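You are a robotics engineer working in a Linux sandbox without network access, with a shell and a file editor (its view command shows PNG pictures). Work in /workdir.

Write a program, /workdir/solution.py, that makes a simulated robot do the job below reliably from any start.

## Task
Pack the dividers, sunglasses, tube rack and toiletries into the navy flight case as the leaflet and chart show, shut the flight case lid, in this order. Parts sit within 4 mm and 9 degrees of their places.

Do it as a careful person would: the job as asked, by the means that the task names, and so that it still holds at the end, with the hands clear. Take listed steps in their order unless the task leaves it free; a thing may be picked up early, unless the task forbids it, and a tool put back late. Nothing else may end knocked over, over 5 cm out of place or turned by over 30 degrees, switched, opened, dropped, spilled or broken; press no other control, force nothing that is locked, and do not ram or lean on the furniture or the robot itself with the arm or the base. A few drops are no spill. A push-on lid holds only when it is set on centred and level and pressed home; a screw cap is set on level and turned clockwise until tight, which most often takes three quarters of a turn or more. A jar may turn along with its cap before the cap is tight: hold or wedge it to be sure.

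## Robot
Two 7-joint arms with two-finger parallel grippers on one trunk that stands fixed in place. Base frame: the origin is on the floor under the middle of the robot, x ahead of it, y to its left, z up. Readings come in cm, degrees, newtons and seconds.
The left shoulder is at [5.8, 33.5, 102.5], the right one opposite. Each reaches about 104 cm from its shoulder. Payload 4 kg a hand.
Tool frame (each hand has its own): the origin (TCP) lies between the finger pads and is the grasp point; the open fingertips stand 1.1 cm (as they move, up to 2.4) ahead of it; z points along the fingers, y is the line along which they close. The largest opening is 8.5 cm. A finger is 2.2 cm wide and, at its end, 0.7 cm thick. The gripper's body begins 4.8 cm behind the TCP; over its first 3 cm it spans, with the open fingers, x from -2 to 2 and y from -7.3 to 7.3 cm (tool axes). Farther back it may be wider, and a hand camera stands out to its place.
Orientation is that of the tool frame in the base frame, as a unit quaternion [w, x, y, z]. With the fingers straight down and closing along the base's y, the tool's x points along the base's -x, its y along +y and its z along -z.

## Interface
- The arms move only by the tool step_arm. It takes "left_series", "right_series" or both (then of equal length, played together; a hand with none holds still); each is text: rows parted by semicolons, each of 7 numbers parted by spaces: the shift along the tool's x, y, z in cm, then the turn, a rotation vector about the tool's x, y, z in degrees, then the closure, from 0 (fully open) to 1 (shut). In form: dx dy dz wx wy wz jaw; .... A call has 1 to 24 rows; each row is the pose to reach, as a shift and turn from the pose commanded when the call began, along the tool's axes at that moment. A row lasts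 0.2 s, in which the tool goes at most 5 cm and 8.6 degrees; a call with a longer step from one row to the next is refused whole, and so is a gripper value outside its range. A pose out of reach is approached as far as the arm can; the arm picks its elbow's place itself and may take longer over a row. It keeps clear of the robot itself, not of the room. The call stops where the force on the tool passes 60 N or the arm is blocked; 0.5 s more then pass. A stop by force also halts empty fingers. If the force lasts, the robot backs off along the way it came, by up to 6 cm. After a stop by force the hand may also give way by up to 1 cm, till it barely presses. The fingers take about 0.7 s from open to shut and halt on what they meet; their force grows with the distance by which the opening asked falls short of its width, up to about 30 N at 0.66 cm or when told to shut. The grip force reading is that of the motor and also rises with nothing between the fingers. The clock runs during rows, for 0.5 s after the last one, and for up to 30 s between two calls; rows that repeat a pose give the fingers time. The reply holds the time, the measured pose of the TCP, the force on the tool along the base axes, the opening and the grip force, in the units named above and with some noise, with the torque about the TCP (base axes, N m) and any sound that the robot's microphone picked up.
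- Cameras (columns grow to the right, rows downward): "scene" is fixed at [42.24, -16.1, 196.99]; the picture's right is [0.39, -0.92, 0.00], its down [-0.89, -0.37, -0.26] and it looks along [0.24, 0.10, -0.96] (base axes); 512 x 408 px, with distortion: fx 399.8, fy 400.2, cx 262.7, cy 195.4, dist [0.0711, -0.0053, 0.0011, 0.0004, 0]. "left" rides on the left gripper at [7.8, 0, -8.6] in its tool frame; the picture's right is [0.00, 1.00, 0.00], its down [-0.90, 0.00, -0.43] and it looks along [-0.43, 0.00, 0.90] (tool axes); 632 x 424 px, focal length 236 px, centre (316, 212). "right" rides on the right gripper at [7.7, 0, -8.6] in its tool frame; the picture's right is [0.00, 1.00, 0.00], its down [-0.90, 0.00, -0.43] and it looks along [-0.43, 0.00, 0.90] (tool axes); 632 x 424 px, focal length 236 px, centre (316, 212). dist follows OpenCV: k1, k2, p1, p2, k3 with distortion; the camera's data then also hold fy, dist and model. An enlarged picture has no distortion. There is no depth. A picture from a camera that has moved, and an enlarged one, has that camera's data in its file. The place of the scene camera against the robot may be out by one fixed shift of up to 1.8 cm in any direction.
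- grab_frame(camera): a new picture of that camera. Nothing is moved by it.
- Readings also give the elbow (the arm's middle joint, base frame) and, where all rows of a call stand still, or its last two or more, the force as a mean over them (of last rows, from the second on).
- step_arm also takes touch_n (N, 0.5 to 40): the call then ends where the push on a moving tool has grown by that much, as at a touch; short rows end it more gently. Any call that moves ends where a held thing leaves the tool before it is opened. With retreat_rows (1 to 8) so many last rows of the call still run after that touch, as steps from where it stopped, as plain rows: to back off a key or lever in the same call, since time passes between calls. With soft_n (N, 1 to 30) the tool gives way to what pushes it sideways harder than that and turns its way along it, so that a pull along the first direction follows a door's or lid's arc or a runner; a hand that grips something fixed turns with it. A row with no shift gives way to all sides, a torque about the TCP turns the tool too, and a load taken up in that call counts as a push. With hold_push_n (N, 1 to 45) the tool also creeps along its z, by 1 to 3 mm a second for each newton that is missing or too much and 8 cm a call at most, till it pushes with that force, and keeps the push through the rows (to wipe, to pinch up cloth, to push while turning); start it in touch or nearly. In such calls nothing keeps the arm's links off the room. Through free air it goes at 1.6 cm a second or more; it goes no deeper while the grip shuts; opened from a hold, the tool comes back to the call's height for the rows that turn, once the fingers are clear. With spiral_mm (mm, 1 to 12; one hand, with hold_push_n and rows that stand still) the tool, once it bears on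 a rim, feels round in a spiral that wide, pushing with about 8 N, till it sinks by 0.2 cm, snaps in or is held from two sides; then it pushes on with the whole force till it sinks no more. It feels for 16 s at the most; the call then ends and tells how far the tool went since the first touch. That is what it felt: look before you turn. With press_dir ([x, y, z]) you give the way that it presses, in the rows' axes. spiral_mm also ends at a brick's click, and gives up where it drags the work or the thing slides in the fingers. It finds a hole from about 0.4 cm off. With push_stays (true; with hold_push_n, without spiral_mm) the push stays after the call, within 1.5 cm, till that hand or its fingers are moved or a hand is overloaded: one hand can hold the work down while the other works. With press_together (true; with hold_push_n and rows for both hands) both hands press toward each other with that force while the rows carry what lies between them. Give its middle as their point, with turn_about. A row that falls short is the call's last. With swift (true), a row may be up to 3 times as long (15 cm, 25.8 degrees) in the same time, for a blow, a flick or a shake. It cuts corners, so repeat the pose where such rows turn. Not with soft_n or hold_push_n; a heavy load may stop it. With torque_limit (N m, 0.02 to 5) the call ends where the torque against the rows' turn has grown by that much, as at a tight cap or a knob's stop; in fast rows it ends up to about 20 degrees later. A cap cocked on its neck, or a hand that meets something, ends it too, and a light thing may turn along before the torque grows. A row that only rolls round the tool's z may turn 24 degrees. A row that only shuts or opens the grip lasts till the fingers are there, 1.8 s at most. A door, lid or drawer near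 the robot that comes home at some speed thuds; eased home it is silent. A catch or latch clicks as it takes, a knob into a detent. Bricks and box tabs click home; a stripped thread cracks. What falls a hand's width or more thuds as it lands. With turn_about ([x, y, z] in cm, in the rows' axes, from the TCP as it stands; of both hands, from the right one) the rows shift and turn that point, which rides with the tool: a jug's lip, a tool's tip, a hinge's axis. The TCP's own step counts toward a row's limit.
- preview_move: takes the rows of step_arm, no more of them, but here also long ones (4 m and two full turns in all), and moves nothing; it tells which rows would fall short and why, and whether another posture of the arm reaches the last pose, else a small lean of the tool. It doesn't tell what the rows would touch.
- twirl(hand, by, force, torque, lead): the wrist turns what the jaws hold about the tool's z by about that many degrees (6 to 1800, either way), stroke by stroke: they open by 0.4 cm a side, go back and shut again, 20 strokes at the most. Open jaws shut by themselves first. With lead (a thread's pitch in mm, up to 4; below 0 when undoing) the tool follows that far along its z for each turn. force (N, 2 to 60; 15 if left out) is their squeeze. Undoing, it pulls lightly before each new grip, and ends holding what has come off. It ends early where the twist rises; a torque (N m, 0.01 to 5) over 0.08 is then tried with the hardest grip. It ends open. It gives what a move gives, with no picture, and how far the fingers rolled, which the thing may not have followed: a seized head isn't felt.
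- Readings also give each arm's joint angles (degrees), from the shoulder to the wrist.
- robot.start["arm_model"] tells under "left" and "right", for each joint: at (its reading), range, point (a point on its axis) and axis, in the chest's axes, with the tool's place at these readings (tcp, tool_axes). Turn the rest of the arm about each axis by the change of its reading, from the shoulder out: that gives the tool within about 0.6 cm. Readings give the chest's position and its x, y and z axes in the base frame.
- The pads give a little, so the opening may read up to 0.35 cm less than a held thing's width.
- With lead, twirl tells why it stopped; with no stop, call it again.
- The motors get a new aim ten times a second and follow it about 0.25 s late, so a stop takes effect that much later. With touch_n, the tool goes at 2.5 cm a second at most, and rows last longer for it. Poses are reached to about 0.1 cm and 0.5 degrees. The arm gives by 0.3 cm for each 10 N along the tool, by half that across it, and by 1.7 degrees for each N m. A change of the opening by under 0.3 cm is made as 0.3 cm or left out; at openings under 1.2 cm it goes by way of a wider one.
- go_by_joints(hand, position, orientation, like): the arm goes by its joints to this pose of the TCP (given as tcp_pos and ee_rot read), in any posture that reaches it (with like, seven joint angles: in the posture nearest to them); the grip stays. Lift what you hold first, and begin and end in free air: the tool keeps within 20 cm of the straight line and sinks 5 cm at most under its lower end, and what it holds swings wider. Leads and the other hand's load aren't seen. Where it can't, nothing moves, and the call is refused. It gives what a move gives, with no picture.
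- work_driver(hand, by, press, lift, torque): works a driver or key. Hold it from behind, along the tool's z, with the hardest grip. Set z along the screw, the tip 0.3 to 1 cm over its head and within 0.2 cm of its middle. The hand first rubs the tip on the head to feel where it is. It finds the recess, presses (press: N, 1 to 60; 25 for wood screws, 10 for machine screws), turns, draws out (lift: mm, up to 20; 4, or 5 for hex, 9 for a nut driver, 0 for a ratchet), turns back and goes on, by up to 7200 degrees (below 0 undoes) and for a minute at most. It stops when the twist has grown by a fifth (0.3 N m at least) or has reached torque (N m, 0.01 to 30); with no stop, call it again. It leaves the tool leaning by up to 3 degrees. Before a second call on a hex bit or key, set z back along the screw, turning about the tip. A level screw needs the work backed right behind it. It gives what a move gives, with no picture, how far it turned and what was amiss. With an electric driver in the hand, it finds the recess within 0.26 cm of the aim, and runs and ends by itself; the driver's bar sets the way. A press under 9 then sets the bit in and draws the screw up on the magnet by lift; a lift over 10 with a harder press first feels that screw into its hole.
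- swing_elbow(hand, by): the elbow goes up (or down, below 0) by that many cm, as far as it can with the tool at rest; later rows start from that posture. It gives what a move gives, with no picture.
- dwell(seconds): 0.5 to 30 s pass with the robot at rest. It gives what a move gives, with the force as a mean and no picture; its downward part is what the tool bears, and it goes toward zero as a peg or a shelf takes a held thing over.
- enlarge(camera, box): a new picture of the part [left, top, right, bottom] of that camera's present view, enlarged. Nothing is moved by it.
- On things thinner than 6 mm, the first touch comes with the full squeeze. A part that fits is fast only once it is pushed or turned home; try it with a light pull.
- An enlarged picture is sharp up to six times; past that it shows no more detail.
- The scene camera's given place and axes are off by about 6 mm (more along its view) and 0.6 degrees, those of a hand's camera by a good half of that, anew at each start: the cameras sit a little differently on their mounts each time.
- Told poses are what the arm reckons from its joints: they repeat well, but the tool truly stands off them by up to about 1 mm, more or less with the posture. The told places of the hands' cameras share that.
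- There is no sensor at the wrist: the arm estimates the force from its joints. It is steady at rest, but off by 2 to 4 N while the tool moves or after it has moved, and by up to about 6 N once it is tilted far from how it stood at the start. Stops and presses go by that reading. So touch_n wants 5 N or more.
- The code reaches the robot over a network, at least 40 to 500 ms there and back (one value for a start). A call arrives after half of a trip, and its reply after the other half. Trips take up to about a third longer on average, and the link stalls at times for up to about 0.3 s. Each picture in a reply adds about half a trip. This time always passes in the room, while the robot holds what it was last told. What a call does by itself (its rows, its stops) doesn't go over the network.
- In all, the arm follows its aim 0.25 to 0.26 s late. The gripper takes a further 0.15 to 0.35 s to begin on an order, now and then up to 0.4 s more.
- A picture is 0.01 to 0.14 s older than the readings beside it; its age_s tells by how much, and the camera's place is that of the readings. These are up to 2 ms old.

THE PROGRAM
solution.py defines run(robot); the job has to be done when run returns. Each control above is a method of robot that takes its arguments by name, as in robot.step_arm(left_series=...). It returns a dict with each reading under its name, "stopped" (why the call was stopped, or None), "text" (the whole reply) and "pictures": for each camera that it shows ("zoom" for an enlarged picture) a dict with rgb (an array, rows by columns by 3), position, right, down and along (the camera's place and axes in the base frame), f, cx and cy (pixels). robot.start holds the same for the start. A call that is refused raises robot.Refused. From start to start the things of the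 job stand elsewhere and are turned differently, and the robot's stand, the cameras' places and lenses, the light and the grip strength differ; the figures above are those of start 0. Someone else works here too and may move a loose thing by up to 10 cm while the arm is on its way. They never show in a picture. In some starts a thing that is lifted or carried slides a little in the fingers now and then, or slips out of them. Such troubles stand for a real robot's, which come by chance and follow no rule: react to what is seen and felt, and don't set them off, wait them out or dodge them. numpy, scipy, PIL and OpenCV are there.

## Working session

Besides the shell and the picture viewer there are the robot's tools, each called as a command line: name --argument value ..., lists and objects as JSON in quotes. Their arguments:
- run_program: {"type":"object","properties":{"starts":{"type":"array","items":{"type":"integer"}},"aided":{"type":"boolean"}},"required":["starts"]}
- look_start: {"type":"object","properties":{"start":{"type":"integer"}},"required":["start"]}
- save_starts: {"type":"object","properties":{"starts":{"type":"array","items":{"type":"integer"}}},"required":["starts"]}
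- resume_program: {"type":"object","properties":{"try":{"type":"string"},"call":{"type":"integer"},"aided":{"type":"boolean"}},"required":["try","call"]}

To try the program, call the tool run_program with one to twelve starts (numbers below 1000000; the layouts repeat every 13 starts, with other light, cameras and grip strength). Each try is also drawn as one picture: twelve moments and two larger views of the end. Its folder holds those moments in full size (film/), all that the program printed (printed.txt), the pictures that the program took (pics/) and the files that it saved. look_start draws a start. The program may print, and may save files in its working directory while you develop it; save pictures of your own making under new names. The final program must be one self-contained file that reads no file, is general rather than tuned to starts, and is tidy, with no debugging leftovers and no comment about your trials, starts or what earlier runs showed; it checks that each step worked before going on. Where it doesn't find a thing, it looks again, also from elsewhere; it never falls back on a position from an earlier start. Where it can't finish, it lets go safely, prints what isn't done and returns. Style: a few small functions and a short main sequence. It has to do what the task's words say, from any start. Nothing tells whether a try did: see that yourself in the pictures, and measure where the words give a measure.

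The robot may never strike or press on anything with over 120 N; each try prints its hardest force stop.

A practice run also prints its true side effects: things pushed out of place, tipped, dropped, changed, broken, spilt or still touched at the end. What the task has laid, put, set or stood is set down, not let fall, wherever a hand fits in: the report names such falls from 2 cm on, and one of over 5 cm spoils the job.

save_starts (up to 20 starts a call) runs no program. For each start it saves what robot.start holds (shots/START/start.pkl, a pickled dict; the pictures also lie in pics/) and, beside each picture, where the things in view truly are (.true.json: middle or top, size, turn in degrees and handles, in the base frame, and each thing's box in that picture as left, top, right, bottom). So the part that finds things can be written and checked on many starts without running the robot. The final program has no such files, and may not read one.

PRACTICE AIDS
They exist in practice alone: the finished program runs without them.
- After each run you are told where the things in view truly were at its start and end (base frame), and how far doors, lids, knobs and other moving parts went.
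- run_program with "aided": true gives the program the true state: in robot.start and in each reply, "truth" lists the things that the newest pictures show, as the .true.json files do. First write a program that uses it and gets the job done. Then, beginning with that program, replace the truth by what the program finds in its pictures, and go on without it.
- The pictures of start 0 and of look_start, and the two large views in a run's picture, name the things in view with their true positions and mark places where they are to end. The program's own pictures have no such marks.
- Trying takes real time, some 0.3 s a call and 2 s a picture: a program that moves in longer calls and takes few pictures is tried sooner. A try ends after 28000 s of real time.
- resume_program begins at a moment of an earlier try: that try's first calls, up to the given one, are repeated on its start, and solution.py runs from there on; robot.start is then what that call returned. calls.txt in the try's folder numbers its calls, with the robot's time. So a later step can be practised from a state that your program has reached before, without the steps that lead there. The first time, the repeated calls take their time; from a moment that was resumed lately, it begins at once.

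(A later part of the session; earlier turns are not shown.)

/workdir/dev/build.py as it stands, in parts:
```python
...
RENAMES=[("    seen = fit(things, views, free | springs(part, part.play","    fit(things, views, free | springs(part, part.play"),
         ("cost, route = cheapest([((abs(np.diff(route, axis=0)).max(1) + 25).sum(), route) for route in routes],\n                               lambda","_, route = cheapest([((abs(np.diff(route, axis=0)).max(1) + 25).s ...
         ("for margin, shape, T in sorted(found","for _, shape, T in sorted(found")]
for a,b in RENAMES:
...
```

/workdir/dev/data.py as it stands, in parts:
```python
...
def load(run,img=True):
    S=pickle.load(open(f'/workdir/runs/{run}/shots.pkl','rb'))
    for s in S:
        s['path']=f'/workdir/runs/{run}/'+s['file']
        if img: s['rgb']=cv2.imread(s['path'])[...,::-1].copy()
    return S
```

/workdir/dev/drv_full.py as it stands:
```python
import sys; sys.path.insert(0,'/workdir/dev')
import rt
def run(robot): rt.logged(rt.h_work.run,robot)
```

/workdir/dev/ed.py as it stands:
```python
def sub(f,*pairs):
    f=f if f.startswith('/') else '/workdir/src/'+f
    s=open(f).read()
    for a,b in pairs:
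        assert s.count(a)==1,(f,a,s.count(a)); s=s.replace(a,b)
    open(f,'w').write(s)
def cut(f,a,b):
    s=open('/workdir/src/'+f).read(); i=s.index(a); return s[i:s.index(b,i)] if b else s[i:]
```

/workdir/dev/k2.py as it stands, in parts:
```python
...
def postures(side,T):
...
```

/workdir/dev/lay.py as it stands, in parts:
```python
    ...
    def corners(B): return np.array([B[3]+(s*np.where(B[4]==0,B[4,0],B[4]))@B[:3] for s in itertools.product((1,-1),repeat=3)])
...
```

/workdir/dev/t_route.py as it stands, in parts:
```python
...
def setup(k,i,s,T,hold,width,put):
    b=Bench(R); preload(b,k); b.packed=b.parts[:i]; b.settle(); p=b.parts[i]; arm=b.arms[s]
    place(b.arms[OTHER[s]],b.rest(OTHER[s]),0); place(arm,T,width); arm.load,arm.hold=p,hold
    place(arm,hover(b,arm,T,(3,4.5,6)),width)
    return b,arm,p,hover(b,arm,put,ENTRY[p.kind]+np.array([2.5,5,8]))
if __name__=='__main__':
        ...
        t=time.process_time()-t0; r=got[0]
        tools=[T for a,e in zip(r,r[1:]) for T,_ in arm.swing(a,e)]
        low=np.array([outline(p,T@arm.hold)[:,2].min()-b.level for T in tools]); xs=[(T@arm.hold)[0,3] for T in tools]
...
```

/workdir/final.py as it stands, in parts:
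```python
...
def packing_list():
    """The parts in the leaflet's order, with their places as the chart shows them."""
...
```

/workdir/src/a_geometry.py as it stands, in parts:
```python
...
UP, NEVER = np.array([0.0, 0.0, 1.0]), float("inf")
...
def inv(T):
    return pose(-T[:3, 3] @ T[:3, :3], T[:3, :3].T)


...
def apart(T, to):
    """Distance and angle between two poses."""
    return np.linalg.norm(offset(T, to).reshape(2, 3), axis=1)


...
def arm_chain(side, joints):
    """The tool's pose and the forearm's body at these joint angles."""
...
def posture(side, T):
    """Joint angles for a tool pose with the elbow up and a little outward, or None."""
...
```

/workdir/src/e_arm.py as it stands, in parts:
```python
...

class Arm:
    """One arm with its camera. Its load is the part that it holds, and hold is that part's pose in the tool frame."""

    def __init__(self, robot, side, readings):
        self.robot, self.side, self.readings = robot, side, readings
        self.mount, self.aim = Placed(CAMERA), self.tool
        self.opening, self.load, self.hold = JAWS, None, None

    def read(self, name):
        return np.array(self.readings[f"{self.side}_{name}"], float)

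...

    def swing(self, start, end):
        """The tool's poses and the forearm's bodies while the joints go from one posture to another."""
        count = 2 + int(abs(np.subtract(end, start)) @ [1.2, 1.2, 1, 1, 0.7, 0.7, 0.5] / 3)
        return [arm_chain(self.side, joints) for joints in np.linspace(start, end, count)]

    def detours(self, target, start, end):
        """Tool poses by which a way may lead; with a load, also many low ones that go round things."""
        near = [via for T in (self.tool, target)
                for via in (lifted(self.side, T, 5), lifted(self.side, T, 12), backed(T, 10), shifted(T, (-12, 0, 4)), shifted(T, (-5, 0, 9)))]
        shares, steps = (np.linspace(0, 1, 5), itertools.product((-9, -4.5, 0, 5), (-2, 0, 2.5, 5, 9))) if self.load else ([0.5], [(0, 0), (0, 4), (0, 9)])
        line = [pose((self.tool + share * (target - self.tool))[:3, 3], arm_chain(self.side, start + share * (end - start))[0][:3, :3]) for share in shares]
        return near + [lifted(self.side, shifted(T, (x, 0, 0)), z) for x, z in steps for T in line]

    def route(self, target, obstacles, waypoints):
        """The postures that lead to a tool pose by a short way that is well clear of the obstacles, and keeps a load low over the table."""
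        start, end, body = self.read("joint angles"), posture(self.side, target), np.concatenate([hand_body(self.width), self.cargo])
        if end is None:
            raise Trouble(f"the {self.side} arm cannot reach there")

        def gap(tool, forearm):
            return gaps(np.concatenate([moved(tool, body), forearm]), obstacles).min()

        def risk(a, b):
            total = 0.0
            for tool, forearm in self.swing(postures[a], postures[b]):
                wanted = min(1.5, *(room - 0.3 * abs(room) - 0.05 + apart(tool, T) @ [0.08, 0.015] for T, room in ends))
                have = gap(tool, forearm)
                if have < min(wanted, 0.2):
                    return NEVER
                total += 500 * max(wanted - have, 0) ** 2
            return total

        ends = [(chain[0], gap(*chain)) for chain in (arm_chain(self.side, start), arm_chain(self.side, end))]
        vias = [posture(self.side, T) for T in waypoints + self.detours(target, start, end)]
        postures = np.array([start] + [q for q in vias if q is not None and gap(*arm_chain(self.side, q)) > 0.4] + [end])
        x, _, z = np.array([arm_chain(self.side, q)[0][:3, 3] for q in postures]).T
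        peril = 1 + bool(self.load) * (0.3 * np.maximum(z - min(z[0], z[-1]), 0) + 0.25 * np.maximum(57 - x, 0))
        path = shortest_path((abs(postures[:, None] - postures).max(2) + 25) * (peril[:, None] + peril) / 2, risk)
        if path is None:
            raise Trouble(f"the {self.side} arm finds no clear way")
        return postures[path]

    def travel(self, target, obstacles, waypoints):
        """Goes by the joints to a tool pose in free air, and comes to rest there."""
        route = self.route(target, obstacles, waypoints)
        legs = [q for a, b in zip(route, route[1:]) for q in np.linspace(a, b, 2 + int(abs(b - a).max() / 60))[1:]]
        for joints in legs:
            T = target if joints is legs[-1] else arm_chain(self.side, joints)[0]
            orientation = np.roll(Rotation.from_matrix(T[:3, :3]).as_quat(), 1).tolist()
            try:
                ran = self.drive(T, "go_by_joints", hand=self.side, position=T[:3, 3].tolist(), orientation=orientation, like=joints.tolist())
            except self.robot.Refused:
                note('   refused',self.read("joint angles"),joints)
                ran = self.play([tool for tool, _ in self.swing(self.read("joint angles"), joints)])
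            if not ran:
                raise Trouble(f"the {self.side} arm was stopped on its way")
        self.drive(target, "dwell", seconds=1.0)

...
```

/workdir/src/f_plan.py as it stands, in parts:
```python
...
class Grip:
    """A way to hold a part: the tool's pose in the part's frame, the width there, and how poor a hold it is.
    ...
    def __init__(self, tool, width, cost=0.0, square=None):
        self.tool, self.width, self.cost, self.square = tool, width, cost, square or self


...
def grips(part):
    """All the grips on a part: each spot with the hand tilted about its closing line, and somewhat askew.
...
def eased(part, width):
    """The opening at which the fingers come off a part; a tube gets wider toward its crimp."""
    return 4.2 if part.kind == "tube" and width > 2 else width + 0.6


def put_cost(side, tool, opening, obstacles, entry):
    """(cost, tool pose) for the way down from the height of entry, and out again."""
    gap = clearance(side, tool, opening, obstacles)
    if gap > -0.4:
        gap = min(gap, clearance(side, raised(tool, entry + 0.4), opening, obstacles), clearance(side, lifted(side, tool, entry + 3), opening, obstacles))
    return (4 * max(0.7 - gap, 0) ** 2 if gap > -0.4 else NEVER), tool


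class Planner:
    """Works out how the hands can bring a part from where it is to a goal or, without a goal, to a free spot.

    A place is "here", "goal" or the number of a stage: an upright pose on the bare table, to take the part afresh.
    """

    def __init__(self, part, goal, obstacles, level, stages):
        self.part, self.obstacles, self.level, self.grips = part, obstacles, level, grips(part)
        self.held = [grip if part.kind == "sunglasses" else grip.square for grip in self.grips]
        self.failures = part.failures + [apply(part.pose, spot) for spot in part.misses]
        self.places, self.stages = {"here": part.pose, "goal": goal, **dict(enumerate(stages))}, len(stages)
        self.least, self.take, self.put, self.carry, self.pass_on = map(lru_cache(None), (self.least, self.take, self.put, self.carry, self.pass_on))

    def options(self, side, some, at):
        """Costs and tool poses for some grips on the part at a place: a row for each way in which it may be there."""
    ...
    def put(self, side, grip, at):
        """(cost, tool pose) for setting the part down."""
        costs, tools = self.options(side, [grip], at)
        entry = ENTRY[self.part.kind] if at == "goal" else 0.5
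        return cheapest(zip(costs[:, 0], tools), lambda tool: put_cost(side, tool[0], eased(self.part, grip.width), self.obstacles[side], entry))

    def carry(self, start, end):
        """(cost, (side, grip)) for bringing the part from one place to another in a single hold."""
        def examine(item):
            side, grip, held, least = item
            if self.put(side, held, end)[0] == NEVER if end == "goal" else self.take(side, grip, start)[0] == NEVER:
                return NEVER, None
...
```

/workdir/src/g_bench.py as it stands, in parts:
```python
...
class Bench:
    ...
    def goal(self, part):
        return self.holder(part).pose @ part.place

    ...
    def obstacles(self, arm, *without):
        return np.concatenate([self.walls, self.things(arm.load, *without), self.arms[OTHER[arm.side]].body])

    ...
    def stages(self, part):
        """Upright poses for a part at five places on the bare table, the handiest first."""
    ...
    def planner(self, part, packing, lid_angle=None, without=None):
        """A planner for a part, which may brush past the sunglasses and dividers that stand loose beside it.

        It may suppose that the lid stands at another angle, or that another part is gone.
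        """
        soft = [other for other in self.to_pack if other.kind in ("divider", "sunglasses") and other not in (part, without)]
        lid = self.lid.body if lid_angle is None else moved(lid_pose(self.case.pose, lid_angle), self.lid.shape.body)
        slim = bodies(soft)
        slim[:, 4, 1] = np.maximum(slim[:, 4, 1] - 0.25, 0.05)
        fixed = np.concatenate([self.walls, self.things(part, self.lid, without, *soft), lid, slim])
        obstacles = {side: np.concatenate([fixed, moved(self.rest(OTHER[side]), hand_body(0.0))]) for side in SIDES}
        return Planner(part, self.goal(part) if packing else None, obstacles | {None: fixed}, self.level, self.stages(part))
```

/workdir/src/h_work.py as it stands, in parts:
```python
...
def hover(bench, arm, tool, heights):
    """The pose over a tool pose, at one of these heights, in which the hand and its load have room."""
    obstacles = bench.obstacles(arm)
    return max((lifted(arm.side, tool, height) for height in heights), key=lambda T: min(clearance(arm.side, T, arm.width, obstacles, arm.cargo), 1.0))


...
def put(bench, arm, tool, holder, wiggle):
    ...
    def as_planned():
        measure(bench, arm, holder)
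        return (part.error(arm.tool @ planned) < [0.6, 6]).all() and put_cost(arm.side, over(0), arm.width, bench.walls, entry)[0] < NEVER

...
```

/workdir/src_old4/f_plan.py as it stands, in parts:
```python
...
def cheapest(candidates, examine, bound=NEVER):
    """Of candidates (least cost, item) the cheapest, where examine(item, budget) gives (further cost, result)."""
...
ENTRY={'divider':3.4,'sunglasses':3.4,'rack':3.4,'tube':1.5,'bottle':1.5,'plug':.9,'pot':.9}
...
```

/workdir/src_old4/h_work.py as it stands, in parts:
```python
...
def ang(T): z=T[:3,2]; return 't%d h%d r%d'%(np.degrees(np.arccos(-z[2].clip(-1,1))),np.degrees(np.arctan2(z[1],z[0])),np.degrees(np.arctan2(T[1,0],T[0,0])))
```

```bash
cd /workdir/dev; export OMP_NUM_THREADS=1 OPENBLAS_NUM_THREADS=1; python - <<'E'
from ed import *
sub('e_arm.py',(cut('e_arm.py','    def swing(','    def detours('),'''    def swing(self, start, end):
        """The postures, some 3 cm apart, by which the joints go from one to another."""
        return np.linspace(start, end, 2 + int(abs(end - start) @ [1.2, 1.2, 1, 1, 0.7, 0.7, 0.5] / 3))

'''),
(cut('e_arm.py','        def risk(a, b):','        ends = [('),'''        def risk(a, b):
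            total, way = 0.0, self.swing(postures[a], postures[b])
            for joints in np.concatenate([way[first::5] for first in (2, 4, 1, 3, 0)]):
                tool, forearm = arm_chain(self.side, joints)
                if (have := gap(tool, forearm)) < 1.5:
                    wanted = min(1.5, *(room - 0.3 * abs(room) - 0.05 + apart(tool, T) @ [0.08, 0.015] for T, room in ends))
                    if have < min(wanted, 0.2):
                        return NEVER
                    total += 600 * max(wanted - have, 0) ** 2
            return total

'''),
('[tool for tool, _ in self.swing(self.read("joint angles"), joints)]','[arm_chain(self.side, q)[0] for q in self.swing(self.read("joint angles"), joints)]'),
('''        peril = 1 + bool(self.load) * (0.3 * np.maximum(z - min(z[0], z[-1]), 0) + 0.25 * np.maximum(57 - x, 0))
''','''        peril = np.ones(len(postures))
        if self.load:
            peril += 0.5 * np.maximum(z - min(z[0], z[-1]), 0) + 0.5 * np.maximum(FRONT + self.load.shape.corners[:, 2].max() - x, 0)
'''),('\n\nclass Arm:','\nFRONT = 50.0\n\n\nclass Arm:'))
sub('/workdir/dev/t_route.py',("[T for a,e in zip(r,r[1:]) for T,_ in arm.swing(a,e)]","[arm_chain(arm.side,q)[0] for a,e in zip(r,r[1:]) for q in arm.swing(a,e)]"))
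E
grep -n "swing(" ../src/*.py | grep -v swing_lid; S=5 timeout 500 python -u t_route.py run pot plug
```

```text
../src/e_arm.py:77:    def swing(self, start, end):
../src/e_arm.py:99:            total, way = 0.0, self.swing(postures[a], postures[b])
../src/e_arm.py:132:                ran = self.play([arm_chain(self.side, q)[0] for q in self.swing(self.read("joint angles"), joints)])
0 plug right [ 2.93  6.5  10.57  7.35 60.7   3.   52.94  1.31 10.13]
2 mint tin left [ 3.    6.5   6.5   4.91 40.59  2.   53.88  1.45  0.62]
3 earplug pot left [ 3.06  4.    9.    3.81 33.    6.   52.89  1.03  0.77]
5 earplug pot left [ 3.    4.    8.75  6.21 13.68  2.   55.    0.94  0.81]
7 earplug pot right [  3.02   4.    26.54  15.32 110.83   6.    52.98   0.95   3.56]
9 plug right [ 3.02  4.3   6.8   5.83 48.18  3.   52.94  0.6   3.93]
11 earplug pot right [ 2.98  4.    6.5   5.01 60.56  4.   53.1   0.71  7.16]
12 plug right [ 2.96  6.8   9.3   6.6  42.91  3.   52.87  1.62  6.47]
start end max mean way legs minx gap cpu
divider 8 [ 3.34  6.5   6.64  5.5  33.65  3.62 55.08  1.48  1.87] max [7.63 6.65 3.09] min [49.9   1.31]
sunglasses 7 [ 3.39  7.19 10.8   7.7  38.26  3.29 68.71  1.31  2.33] max [24.39 15.44  4.81] min [57.17  1.13]
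tube 8 [ 2.97  6.48  7.05  4.88 33.21  2.88 63.15  1.28  1.5 ] max [7.11 6.46 6.09] min [52.49  0.67]
plug 3 [ 2.97  5.87  8.89  6.59 50.59  3.   52.92  1.18  6.84] max [10.57  7.35 10.13] min [52.87  0.6 ]
bottle 10 [ 3.04  5.1   6.77  4.44 36.35  3.5  61.07  1.14  2.31] max [7.1  5.22 5.73] min [58.92  1.  ]
rack 4 [ 3.01  6.5  11.43  8.59 28.71  3.   66.19  1.02  2.61] max [13.68 10.1   6.09] min [63.55  0.81]
pot 5 [ 3.01  4.5  11.46  7.05 51.73  4.   53.57  1.02  2.59] max [26.54 15.32  7.16] min [52.89  0.71]
```

```bash
cd /workdir/dev; export OMP_NUM_THREADS=1 OPENBLAS_NUM_THREADS=1; python - <<'E'
from rt import *
C=pickle.load(open('cache/carries.pkl','rb')); P=packing_list(); D=[]
for k,i,s,T,hold,w,put in C:
    a,b=posture(s,T),posture(s,put); D.append(abs(a-b).max())
    if a[5]*b[5]<0 or abs(a-b).max()>200: print(k,P[i].name,s,a.round(),b.round(),ang(T),ang(put))
print(np.percentile(D,[25,50,75,90,100]))
E
```

```text
0 sun cream right [ -34.   39.  -42.  134.  -45.  -30. -126.] [  5.  72. -26.  34. -10.  68. -99.] t34 h0 r179 t34 h90 r-89
0 night cream left [ 12.  62. -47.  92. 107.  12. 118.] [  7.  76. -26.  34. -21.  63. -93.] t45 h-65 r114 t45 h-89 r90
1 foot cream right [  1.  64. -28.  66.  62.  13. 143.] [  8.  70. -27.  48. -23.  53. -93.] t45 h22 r-156 t44 h90 r-89
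2 night cream right [-23.  68. -27.  47.   0.  73. -78.] [ 25.  72. -26.  35.  44.  59. 132.] t24 h89 r-89 t25 h0 r179
2 face wash right [ -15.   49.  -34.  118.  -25.  -30. -135.] [  6.  76. -26.  32. -21.  65. -92.] t45 h17 r-163 t45 h89 r-90
4 night cream left [ 40.  75. -26.  32.  56.  53. 123.] [   6.   73.  -26.   34.  -10.   67. -100.] t36 h-10 r169 t35 h-89 r90
6 divider left [   6.   51.  -33.   88.   34.   51. -146.] [ 10.  63. -28.  55.  27.  68.  56.] t0 h21 r94 t0 h-65 r-89
6 face wash right [ -2.  69. -27.  40.  52.  69. 101.] [   1.   63.  -28.   53.    1.   61. -104.] t25 h-56 r123 t24 h89 r-89
6 eye drops right [-12.  78. -41.  22.  51.  63. 153.] [  -2.   56.  -31.   75.    0.   49. -100.] t25 h-21 r158 t24 h95 r-83
7 night cream left [ 37.  67. -27.  60.  81.  29. 109.] [  7.  76. -26.  33. -21.  64. -93.] t45 h-32 r147 t45 h-89 r89
7 earplug pot right [  -0.   78.  -26.   33.    1.   40. -137.] [ 38.  62. -28.  70.  73.  58.  73.] t38 h39 r-137 t35 h-12 r168
9 sun cream left [ 18.  50. -33.  96.  58.  12. 152.] [  6.  72. -26.  34. -10.  68. -99.] t34 h-60 r119 t34 h-89 r90
10 hand gel right [ -24.   72.  -26.   36.    9.   55. -138.] [ 27.  65. -28.  52.  51.  78.  63.] t25 h25 r-153 t24 h-59 r120
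11 hand gel right [  7.  63. -28.  52.  22.  76. 144.] [ 28.  69. -27.  38.  34.  76. -83.] t7 h173 r173 t8 h-35 r-35
[ 30.2   58.53 138.95 180.77 252.14]
```

```bash
cd /workdir/dev; export OMP_NUM_THREADS=1 OPENBLAS_NUM_THREADS=1; grep -n "Planner(" ../src/*.py *.py | cut -c1-160; python - <<'E'
from ed import *
sub('f_plan.py',('''    def __init__(self, part, goal, obstacles, level, stages):
        self.part, self.obstacles, self.level, self.grips = part, obstacles, level, grips(part)
''','''    def __init__(self, part, goal, obstacles, level, stages, joints):
        self.part, self.obstacles, self.level, self.grips, self.joints = part, obstacles, level, grips(part), joints
'''),
('''        """(cost, tool pose) for setting the part down."""
        costs, tools = self.options(side, [grip], at)
        entry = ENTRY[self.part.kind] if at == "goal" else 0.5
        return cheapest(zip(costs[:, 0], tools), lambda tool: put_cost(side, tool[0], eased(self.part, grip.width), self.obstacles[side], entry))
''','''        """(cost, tool pose) for setting the part down."""
        def examine(tool):
            cost = put_cost(side, tool, eased(self.part, grip.width), self.obstacles[side], ENTRY[self.part.kind] if at == "goal" else 0.5)
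            if cost < NEVER and side in self.joints:
                cost += 0.003 * max(abs(posture(side, tool) - self.joints[side]).max() - 90, 0)
            return cost, tool

        costs, tools = self.options(side, [grip], at)
        return cheapest(zip(costs[:, 0], tools), lambda row: examine(row[0]))
'''),
('''    """(cost, tool pose) for the way down from the height of entry, and out again."""''','''    """The cost of the way down from the height of entry, and out again."""'''),
('''    return (4 * max(0.7 - gap, 0) ** 2 if gap > -0.4 else NEVER), tool
''','''    return 4 * max(0.7 - gap, 0) ** 2 if gap > -0.4 else NEVER
'''),
('''to take the part afresh.
''','''to take the part afresh.
    The joints are those of the arm that holds the part already, if one does; it should not have to wind far.
'''))
sub('g_bench.py',('''        return Planner(part, self.goal(part) if packing else None, obstacles | {None: fixed}, self.level, self.stages(part))''',
'''        joints = {side: arm.read("joint angles") for side, arm in self.arms.items() if arm.load is part}
        return Planner(part, self.goal(part) if packing else None, obstacles | {None: fixed}, self.level, self.stages(part), joints)'''))
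sub('h_work.py',('bench.walls, entry)[0] < NEVER','bench.walls, entry) < NEVER'))
sub('/workdir/dev/t_route.py',("    return b,arm,p,hover(","    if not os.environ.get('OLD'):\n        P=b.planner(p,True); g=Grip(inv(hold),width); new=P.put(s,g,'goal')[1]; put=put if new is None else new\n    return b,arm,p,hover("))
E
grep -n "put_cost" ../src/*.py *.py | cut -c1-140; (timeout 1500 python -u t_route.py run pot plug > /tmp/route.txt 2>&1 &) ; sleep 560; cat /tmp/route.txt
```

```text
../src/g_bench.py:227:        return Planner(part, self.goal(part) if packing else None, obstacles | {None: fixed}, self.level, self.stages(part))
../src/f_plan.py:107:def put_cost(side, tool, opening, obstacles, entry):
../src/f_plan.py:152:            cost = put_cost(side, tool, eased(self.part, grip.width), self.obstacles[side], ENTRY[self.part.kind] if at
../src/h_work.py:179:        return (part.error(arm.tool @ planned) < [0.6, 6]).all() and put_cost(arm.side, over(0), arm.width, bench.walls
0 plug right [ 2.93  6.5  10.57  7.35 60.7   3.   52.94  1.31 10.33]
0 earplug pot left [ 3.03  4.    8.76  5.52 29.47  3.   53.12  0.89  1.6 ]
0 mint tin right [ 2.92  6.5   6.5   3.92 66.29  4.   53.13  1.65  1.39]
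1 plug right [ 2.84  6.5   7.12  5.07 68.02  4.   52.98  1.86 10.04]
1 earplug pot left [ 2.98  4.    8.74  5.77 40.84  3.   53.96  0.79  3.27]
1 mint tin left [ 3.05  6.5   6.5   5.9  22.31  2.   53.58  1.64  0.35]
2 earplug pot left [ 3.03  4.    8.51  6.   16.34  2.   58.25  0.89  1.06]
2 mint tin left [ 3.    6.5   6.5   4.91 40.59  2.   53.88  1.45  0.65]
3 plug right [ 2.92  6.8   6.8   4.17 63.03  5.   52.66  1.32  4.63]
3 earplug pot left [ 3.06  4.    8.76  6.16 23.86  2.   53.72  0.88  1.25]
3 mint tin right [ 3.02  6.5  12.02  9.82 40.94  3.   61.89  1.66  3.07]
4 plug right [ 3.01  6.5   6.54  4.36 42.67  3.   51.77  1.46  3.24]
4 earplug pot left [ 3.03  4.    8.51  6.   14.07  2.   52.86  1.03  0.49]
4 mint tin right [ 3.01  6.5   6.5   3.98 56.4   3.   51.51  1.39  1.33]
5 plug right [ 2.92  4.3   6.8   5.25 56.77  4.   52.95  0.6   5.18]
5 earplug pot left [ 3.    4.    8.75  6.21 13.68  2.   55.    0.94  0.89]
5 mint tin right [ 2.99  6.5   6.5   3.87 46.56  4.   51.89  1.41  2.66]
6 plug left [ 3.02  6.8   6.8   4.03 29.51  4.   51.09  1.3   0.73]
6 earplug pot right [ 3.05  4.   12.74  7.89 49.62  2.   53.75  0.97  5.58]
6 mint tin left [ 3.03  6.5   6.5   4.22 43.81  3.   51.56  1.44  1.63]
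7 plug left [ 3.04  6.8   6.8   4.19 24.19  4.   51.8   1.3   0.42]
7 earplug pot right [  3.02   4.    26.54  15.32 110.83   6.    52.98   0.95   3.32]
7 mint tin left [ 3.03  6.49  7.26  5.24 36.19  3.   52.56  1.89  0.78]
8 plug right [ 3.    6.8   7.4   4.72 53.86  6.   53.01  1.32  4.43]
8 earplug pot left [ 3.04  4.    8.51  6.02 15.41  2.   52.16  0.86  0.95]
8 mint tin right [ 3.05  6.49  6.49  4.16 44.    3.   51.63  1.88  2.45]
9 plug right [ 3.02  4.3   6.8   5.83 48.18  3.   52.94  0.6   3.05]
9 earplug pot left [ 3.05  4.    8.52  6.01 14.39  2.   53.52  1.01  0.54]
9 mint tin right [ 3.13  6.5   6.54  4.28 49.39  3.   52.92  1.49  0.95]
10 plug right [ 3.    4.3   6.8   3.94 33.56  4.   52.91  0.62  2.06]
10 earplug pot right [ 3.01  4.    9.    3.17 60.46  4.   51.76  1.03  5.26]
10 mint tin right [ 2.97  6.5   9.63  7.31 55.19  3.   56.21  1.43  4.54]
11 plug left [ 3.01  4.3   6.8   4.38 21.76  5.   52.95  0.61  0.59]
11 earplug pot right [ 2.98  4.    6.5   5.01 60.56  4.   53.1   0.71  6.05]
11 mint tin left [ 3.02  6.5   6.5   4.24 32.75  3.   52.95  1.46  0.41]
12 plug right [ 2.96  6.8   9.3   6.6  42.91  3.   52.87  1.62  5.33]
12 earplug pot left [ 3.07  4.    8.76  4.82 23.73  3.   53.23  0.81  1.13]
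12 mint tin right [ 3.    6.5  13.75  7.55 57.56  3.   61.88  1.87  3.41]
start end max mean way legs minx gap cpu
divider 39 [ 3.39  6.5   6.93  6.16 30.03  2.38 58.37  1.68  1.62] max [10.5   8.03 13.16] min [49.11  0.95]
sunglasses 32 [ 3.46  6.95  8.33  6.54 30.83  2.69 68.28  1.43  1.77] max [24.39 15.44  5.77] min [52.32  0.87]
rack 12 [ 3.02  6.5  10.14  7.73 25.42  2.58 66.31  1.08  1.46] max [13.68 10.1   4.97] min [63.55  0.81]
tube 51 [ 2.99  5.89  7.5   4.86 37.7   3.22 64.59  1.2   2.06] max [11.67  7.47  7.92] min [49.85  0.63]
bottle 51 [ 3.05  5.87  7.22  4.79 32.87  2.33 60.25  1.32  1.36] max [12.65  7.32  6.8 ] min [50.5   0.58]
plug 12 [ 2.97  5.89  7.38  4.99 45.43  4.   52.57  1.16  4.17] max [10.57  7.35 10.33] min [51.09  0.6 ]
pot 26 [ 3.02  5.25  8.99  5.9  40.97  2.92 53.96  1.25  2.12] max [26.54 15.32  6.05] min [51.51  0.71]
```

```bash
cd /workdir/dev; export OMP_NUM_THREADS=1 OPENBLAS_NUM_THREADS=1; python - <<'E'
from ed import *
sub('e_arm.py',(cut('e_arm.py','        def risk(a, b):','        ends = [('),'''        def risk(joints):
            tool, forearm = arm_chain(self.side, joints)
            if (have := gap(tool, forearm)) >= 1.5:
                return 0
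            wanted = min(1.5, *(room - 0.3 * abs(room) - 0.05 + apart(tool, T) @ [0.08, 0.015] for T, room in ends))
            return NEVER if have < min(wanted, 0.2) else 600 * max(wanted - have, 0) ** 2

        def leg_risk(a, b):
            total, way = 0, self.swing(postures[a], postures[b])
            for joints in np.concatenate([way[first::5] for first in (2, 4, 1, 3, 0)]):
                if (total := total + risk(joints)) == NEVER:
                    break
            return total

'''),('gap(*arm_chain(self.side, q)) > 0.4]','risk(q) < NEVER]'),('/ 2, risk)','/ 2, leg_risk)'))
s=open('build.py').read()
a=s.index('         ("cost, route = cheapest'); b=s.index('         ("for margin')
open('build.py','w').write(s[:a]+s[b:])
E
sed -n '/def swing/,/def pictures/p' ../src/e_arm.py; S=23 timeout 200 python -u t_route.py run; python build.py /tmp/f.py; cp drv_full.py ../solution.py
```

```text
    def swing(self, start, end):
        """The postures, some 3 cm apart, by which the joints go from one to another."""
        return np.linspace(start, end, 2 + int(abs(end - start) @ [1.2, 1.2, 1, 1, 0.7, 0.7, 0.5] / 3))

    def detours(self, target, start, end):
        """Tool poses by which a way may lead; with a load, also many low ones that go round things."""
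        near = [via for T in (self.tool, target)
                for via in (lifted(self.side, T, 5), lifted(self.side, T, 12), backed(T, 10), shifted(T, (-12, 0, 4)), shifted(T, (-5, 0, 9)))]
        shares, steps = (np.linspace(0, 1, 5), itertools.product((-9, -4.5, 0, 5), (-2, 0, 2.5, 5, 9))) if self.load else ([0.5], [(0, 0), (0, 4), (0, 9)])
        line = [pose((self.tool + share * (target - self.tool))[:3, 3], arm_chain(self.side, start + share * (end - start))[0][:3, :3]) for share in shares]
        return near + [lifted(self.side, shifted(T, (x, 0, 0)), z) for x, z in steps for T in line]

    def route(self, target, obstacles, waypoints):
        """The postures that lead to a tool pose by a short way that is well clear of the obstacles, and keeps a load low over the table."""
        start, end, body = self.read("joint angles"), posture(self.side, target), np.concatenate([hand_body(self.width), self.cargo])
        if end is None:
            raise Trouble(f"the {self.side} arm cannot reach there")

        def gap(tool, forearm):
            return gaps(np.concatenate([moved(tool, body), forearm]), obstacles).min()

        def risk(joints):
            tool, forearm = arm_chain(self.side, joints)
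            if (have := gap(tool, forearm)) >= 1.5:
                return 0
            wanted = min(1.5, *(room - 0.3 * abs(room) - 0.05 + apart(tool, T) @ [0.08, 0.015] for T, room in ends))
            return NEVER if have < min(wanted, 0.2) else 600 * max(wanted - have, 0) ** 2

        def leg_risk(a, b):
            total, way = 0, self.swing(postures[a], postures[b])
            for joints in np.concatenate([way[first::5] for first in (2, 4, 1, 3, 0)]):
                if (total := total + risk(joints)) == NEVER:
                    break
            return total

        ends = [(chain[0], gap(*chain)) for chain in (arm_chain(self.side, start), arm_chain(self.side, end))]
        vias = [posture(self.side, T) for T in waypoints + self.detours(target, start, end)]
        postures = np.array([start] + [q for q in vias if q is not None and risk(q) < NEVER] + [end])
        x, _, z = np.array([arm_chain(self.side, q)[0][:3, 3] for q in postures]).T
        peril = np.ones(len(postures))
        if self.load:
            peril += 0.5 * np.maximum(z - min(z[0], z[-1]), 0) + 0.5 * np.maximum(FRONT + self.load.shape.corners[:, 2].max() - x, 0)
        path = shortest_path((abs(postures[:, None] - postures).max(2) + 25) * (peril[:, None] + peril) / 2, leg_risk)
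        if path is None:
            raise Trouble(f"the {self.side} arm finds no clear way")
        return postures[path]

    def travel(self, target, obstacles, waypoints):
        """Goes by the joints to a tool pose in free air, and comes to rest there."""
        route = self.route(target, obstacles, waypoints)
        legs = [q for a, b in zip(route, route[1:]) for q in np.linspace(a, b, 2 + int(abs(b - a).max() / 60))[1:]]
        for joints in legs:
            T = target if joints is legs[-1] else arm_chain(self.side, joints)[0]
            orientation = np.roll(Rotation.from_matrix(T[:3, :3]).as_quat(), 1).tolist()
            try:
                ran = self.drive(T, "go_by_joints", hand=self.side, position=T[:3, 3].tolist(), orientation=orientation, like=joints.tolist())
            except self.robot.Refused:
                note('   refused',self.read("joint angles"),joints)
                ran = self.play([arm_chain(self.side, q)[0] for q in self.swing(self.read("joint angles"), joints)])
            if not ran:
                raise Trouble(f"the {self.side} arm was stopped on its way")
        self.drive(target, "dwell", seconds=1.0)

    def pictures(self, boxes, others):
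start end max mean way legs minx gap cpu
divider 4 [ 3.36  6.5   6.5   5.71 30.52  3.   52.54  1.59  1.18] max [6.5  5.96 2.15] min [50.34  1.43]
rack 2 [ 3.02  6.5   7.7   6.17 22.6   2.5  65.73  1.12  1.  ] max [8.9  7.11 1.02] min [65.25  1.11]
bottle 3 [ 3.04  6.26  6.84  5.11 30.36  2.   62.9   1.68  0.9 ] max [7.1  6.09 2.07] min [59.42  1.01]
tube 1 [ 2.88  7.1   7.1   3.21 35.52  4.   68.56  1.01  0.67] max [7.1  3.21 0.67] min [68.56  1.01]
1849 lines
```

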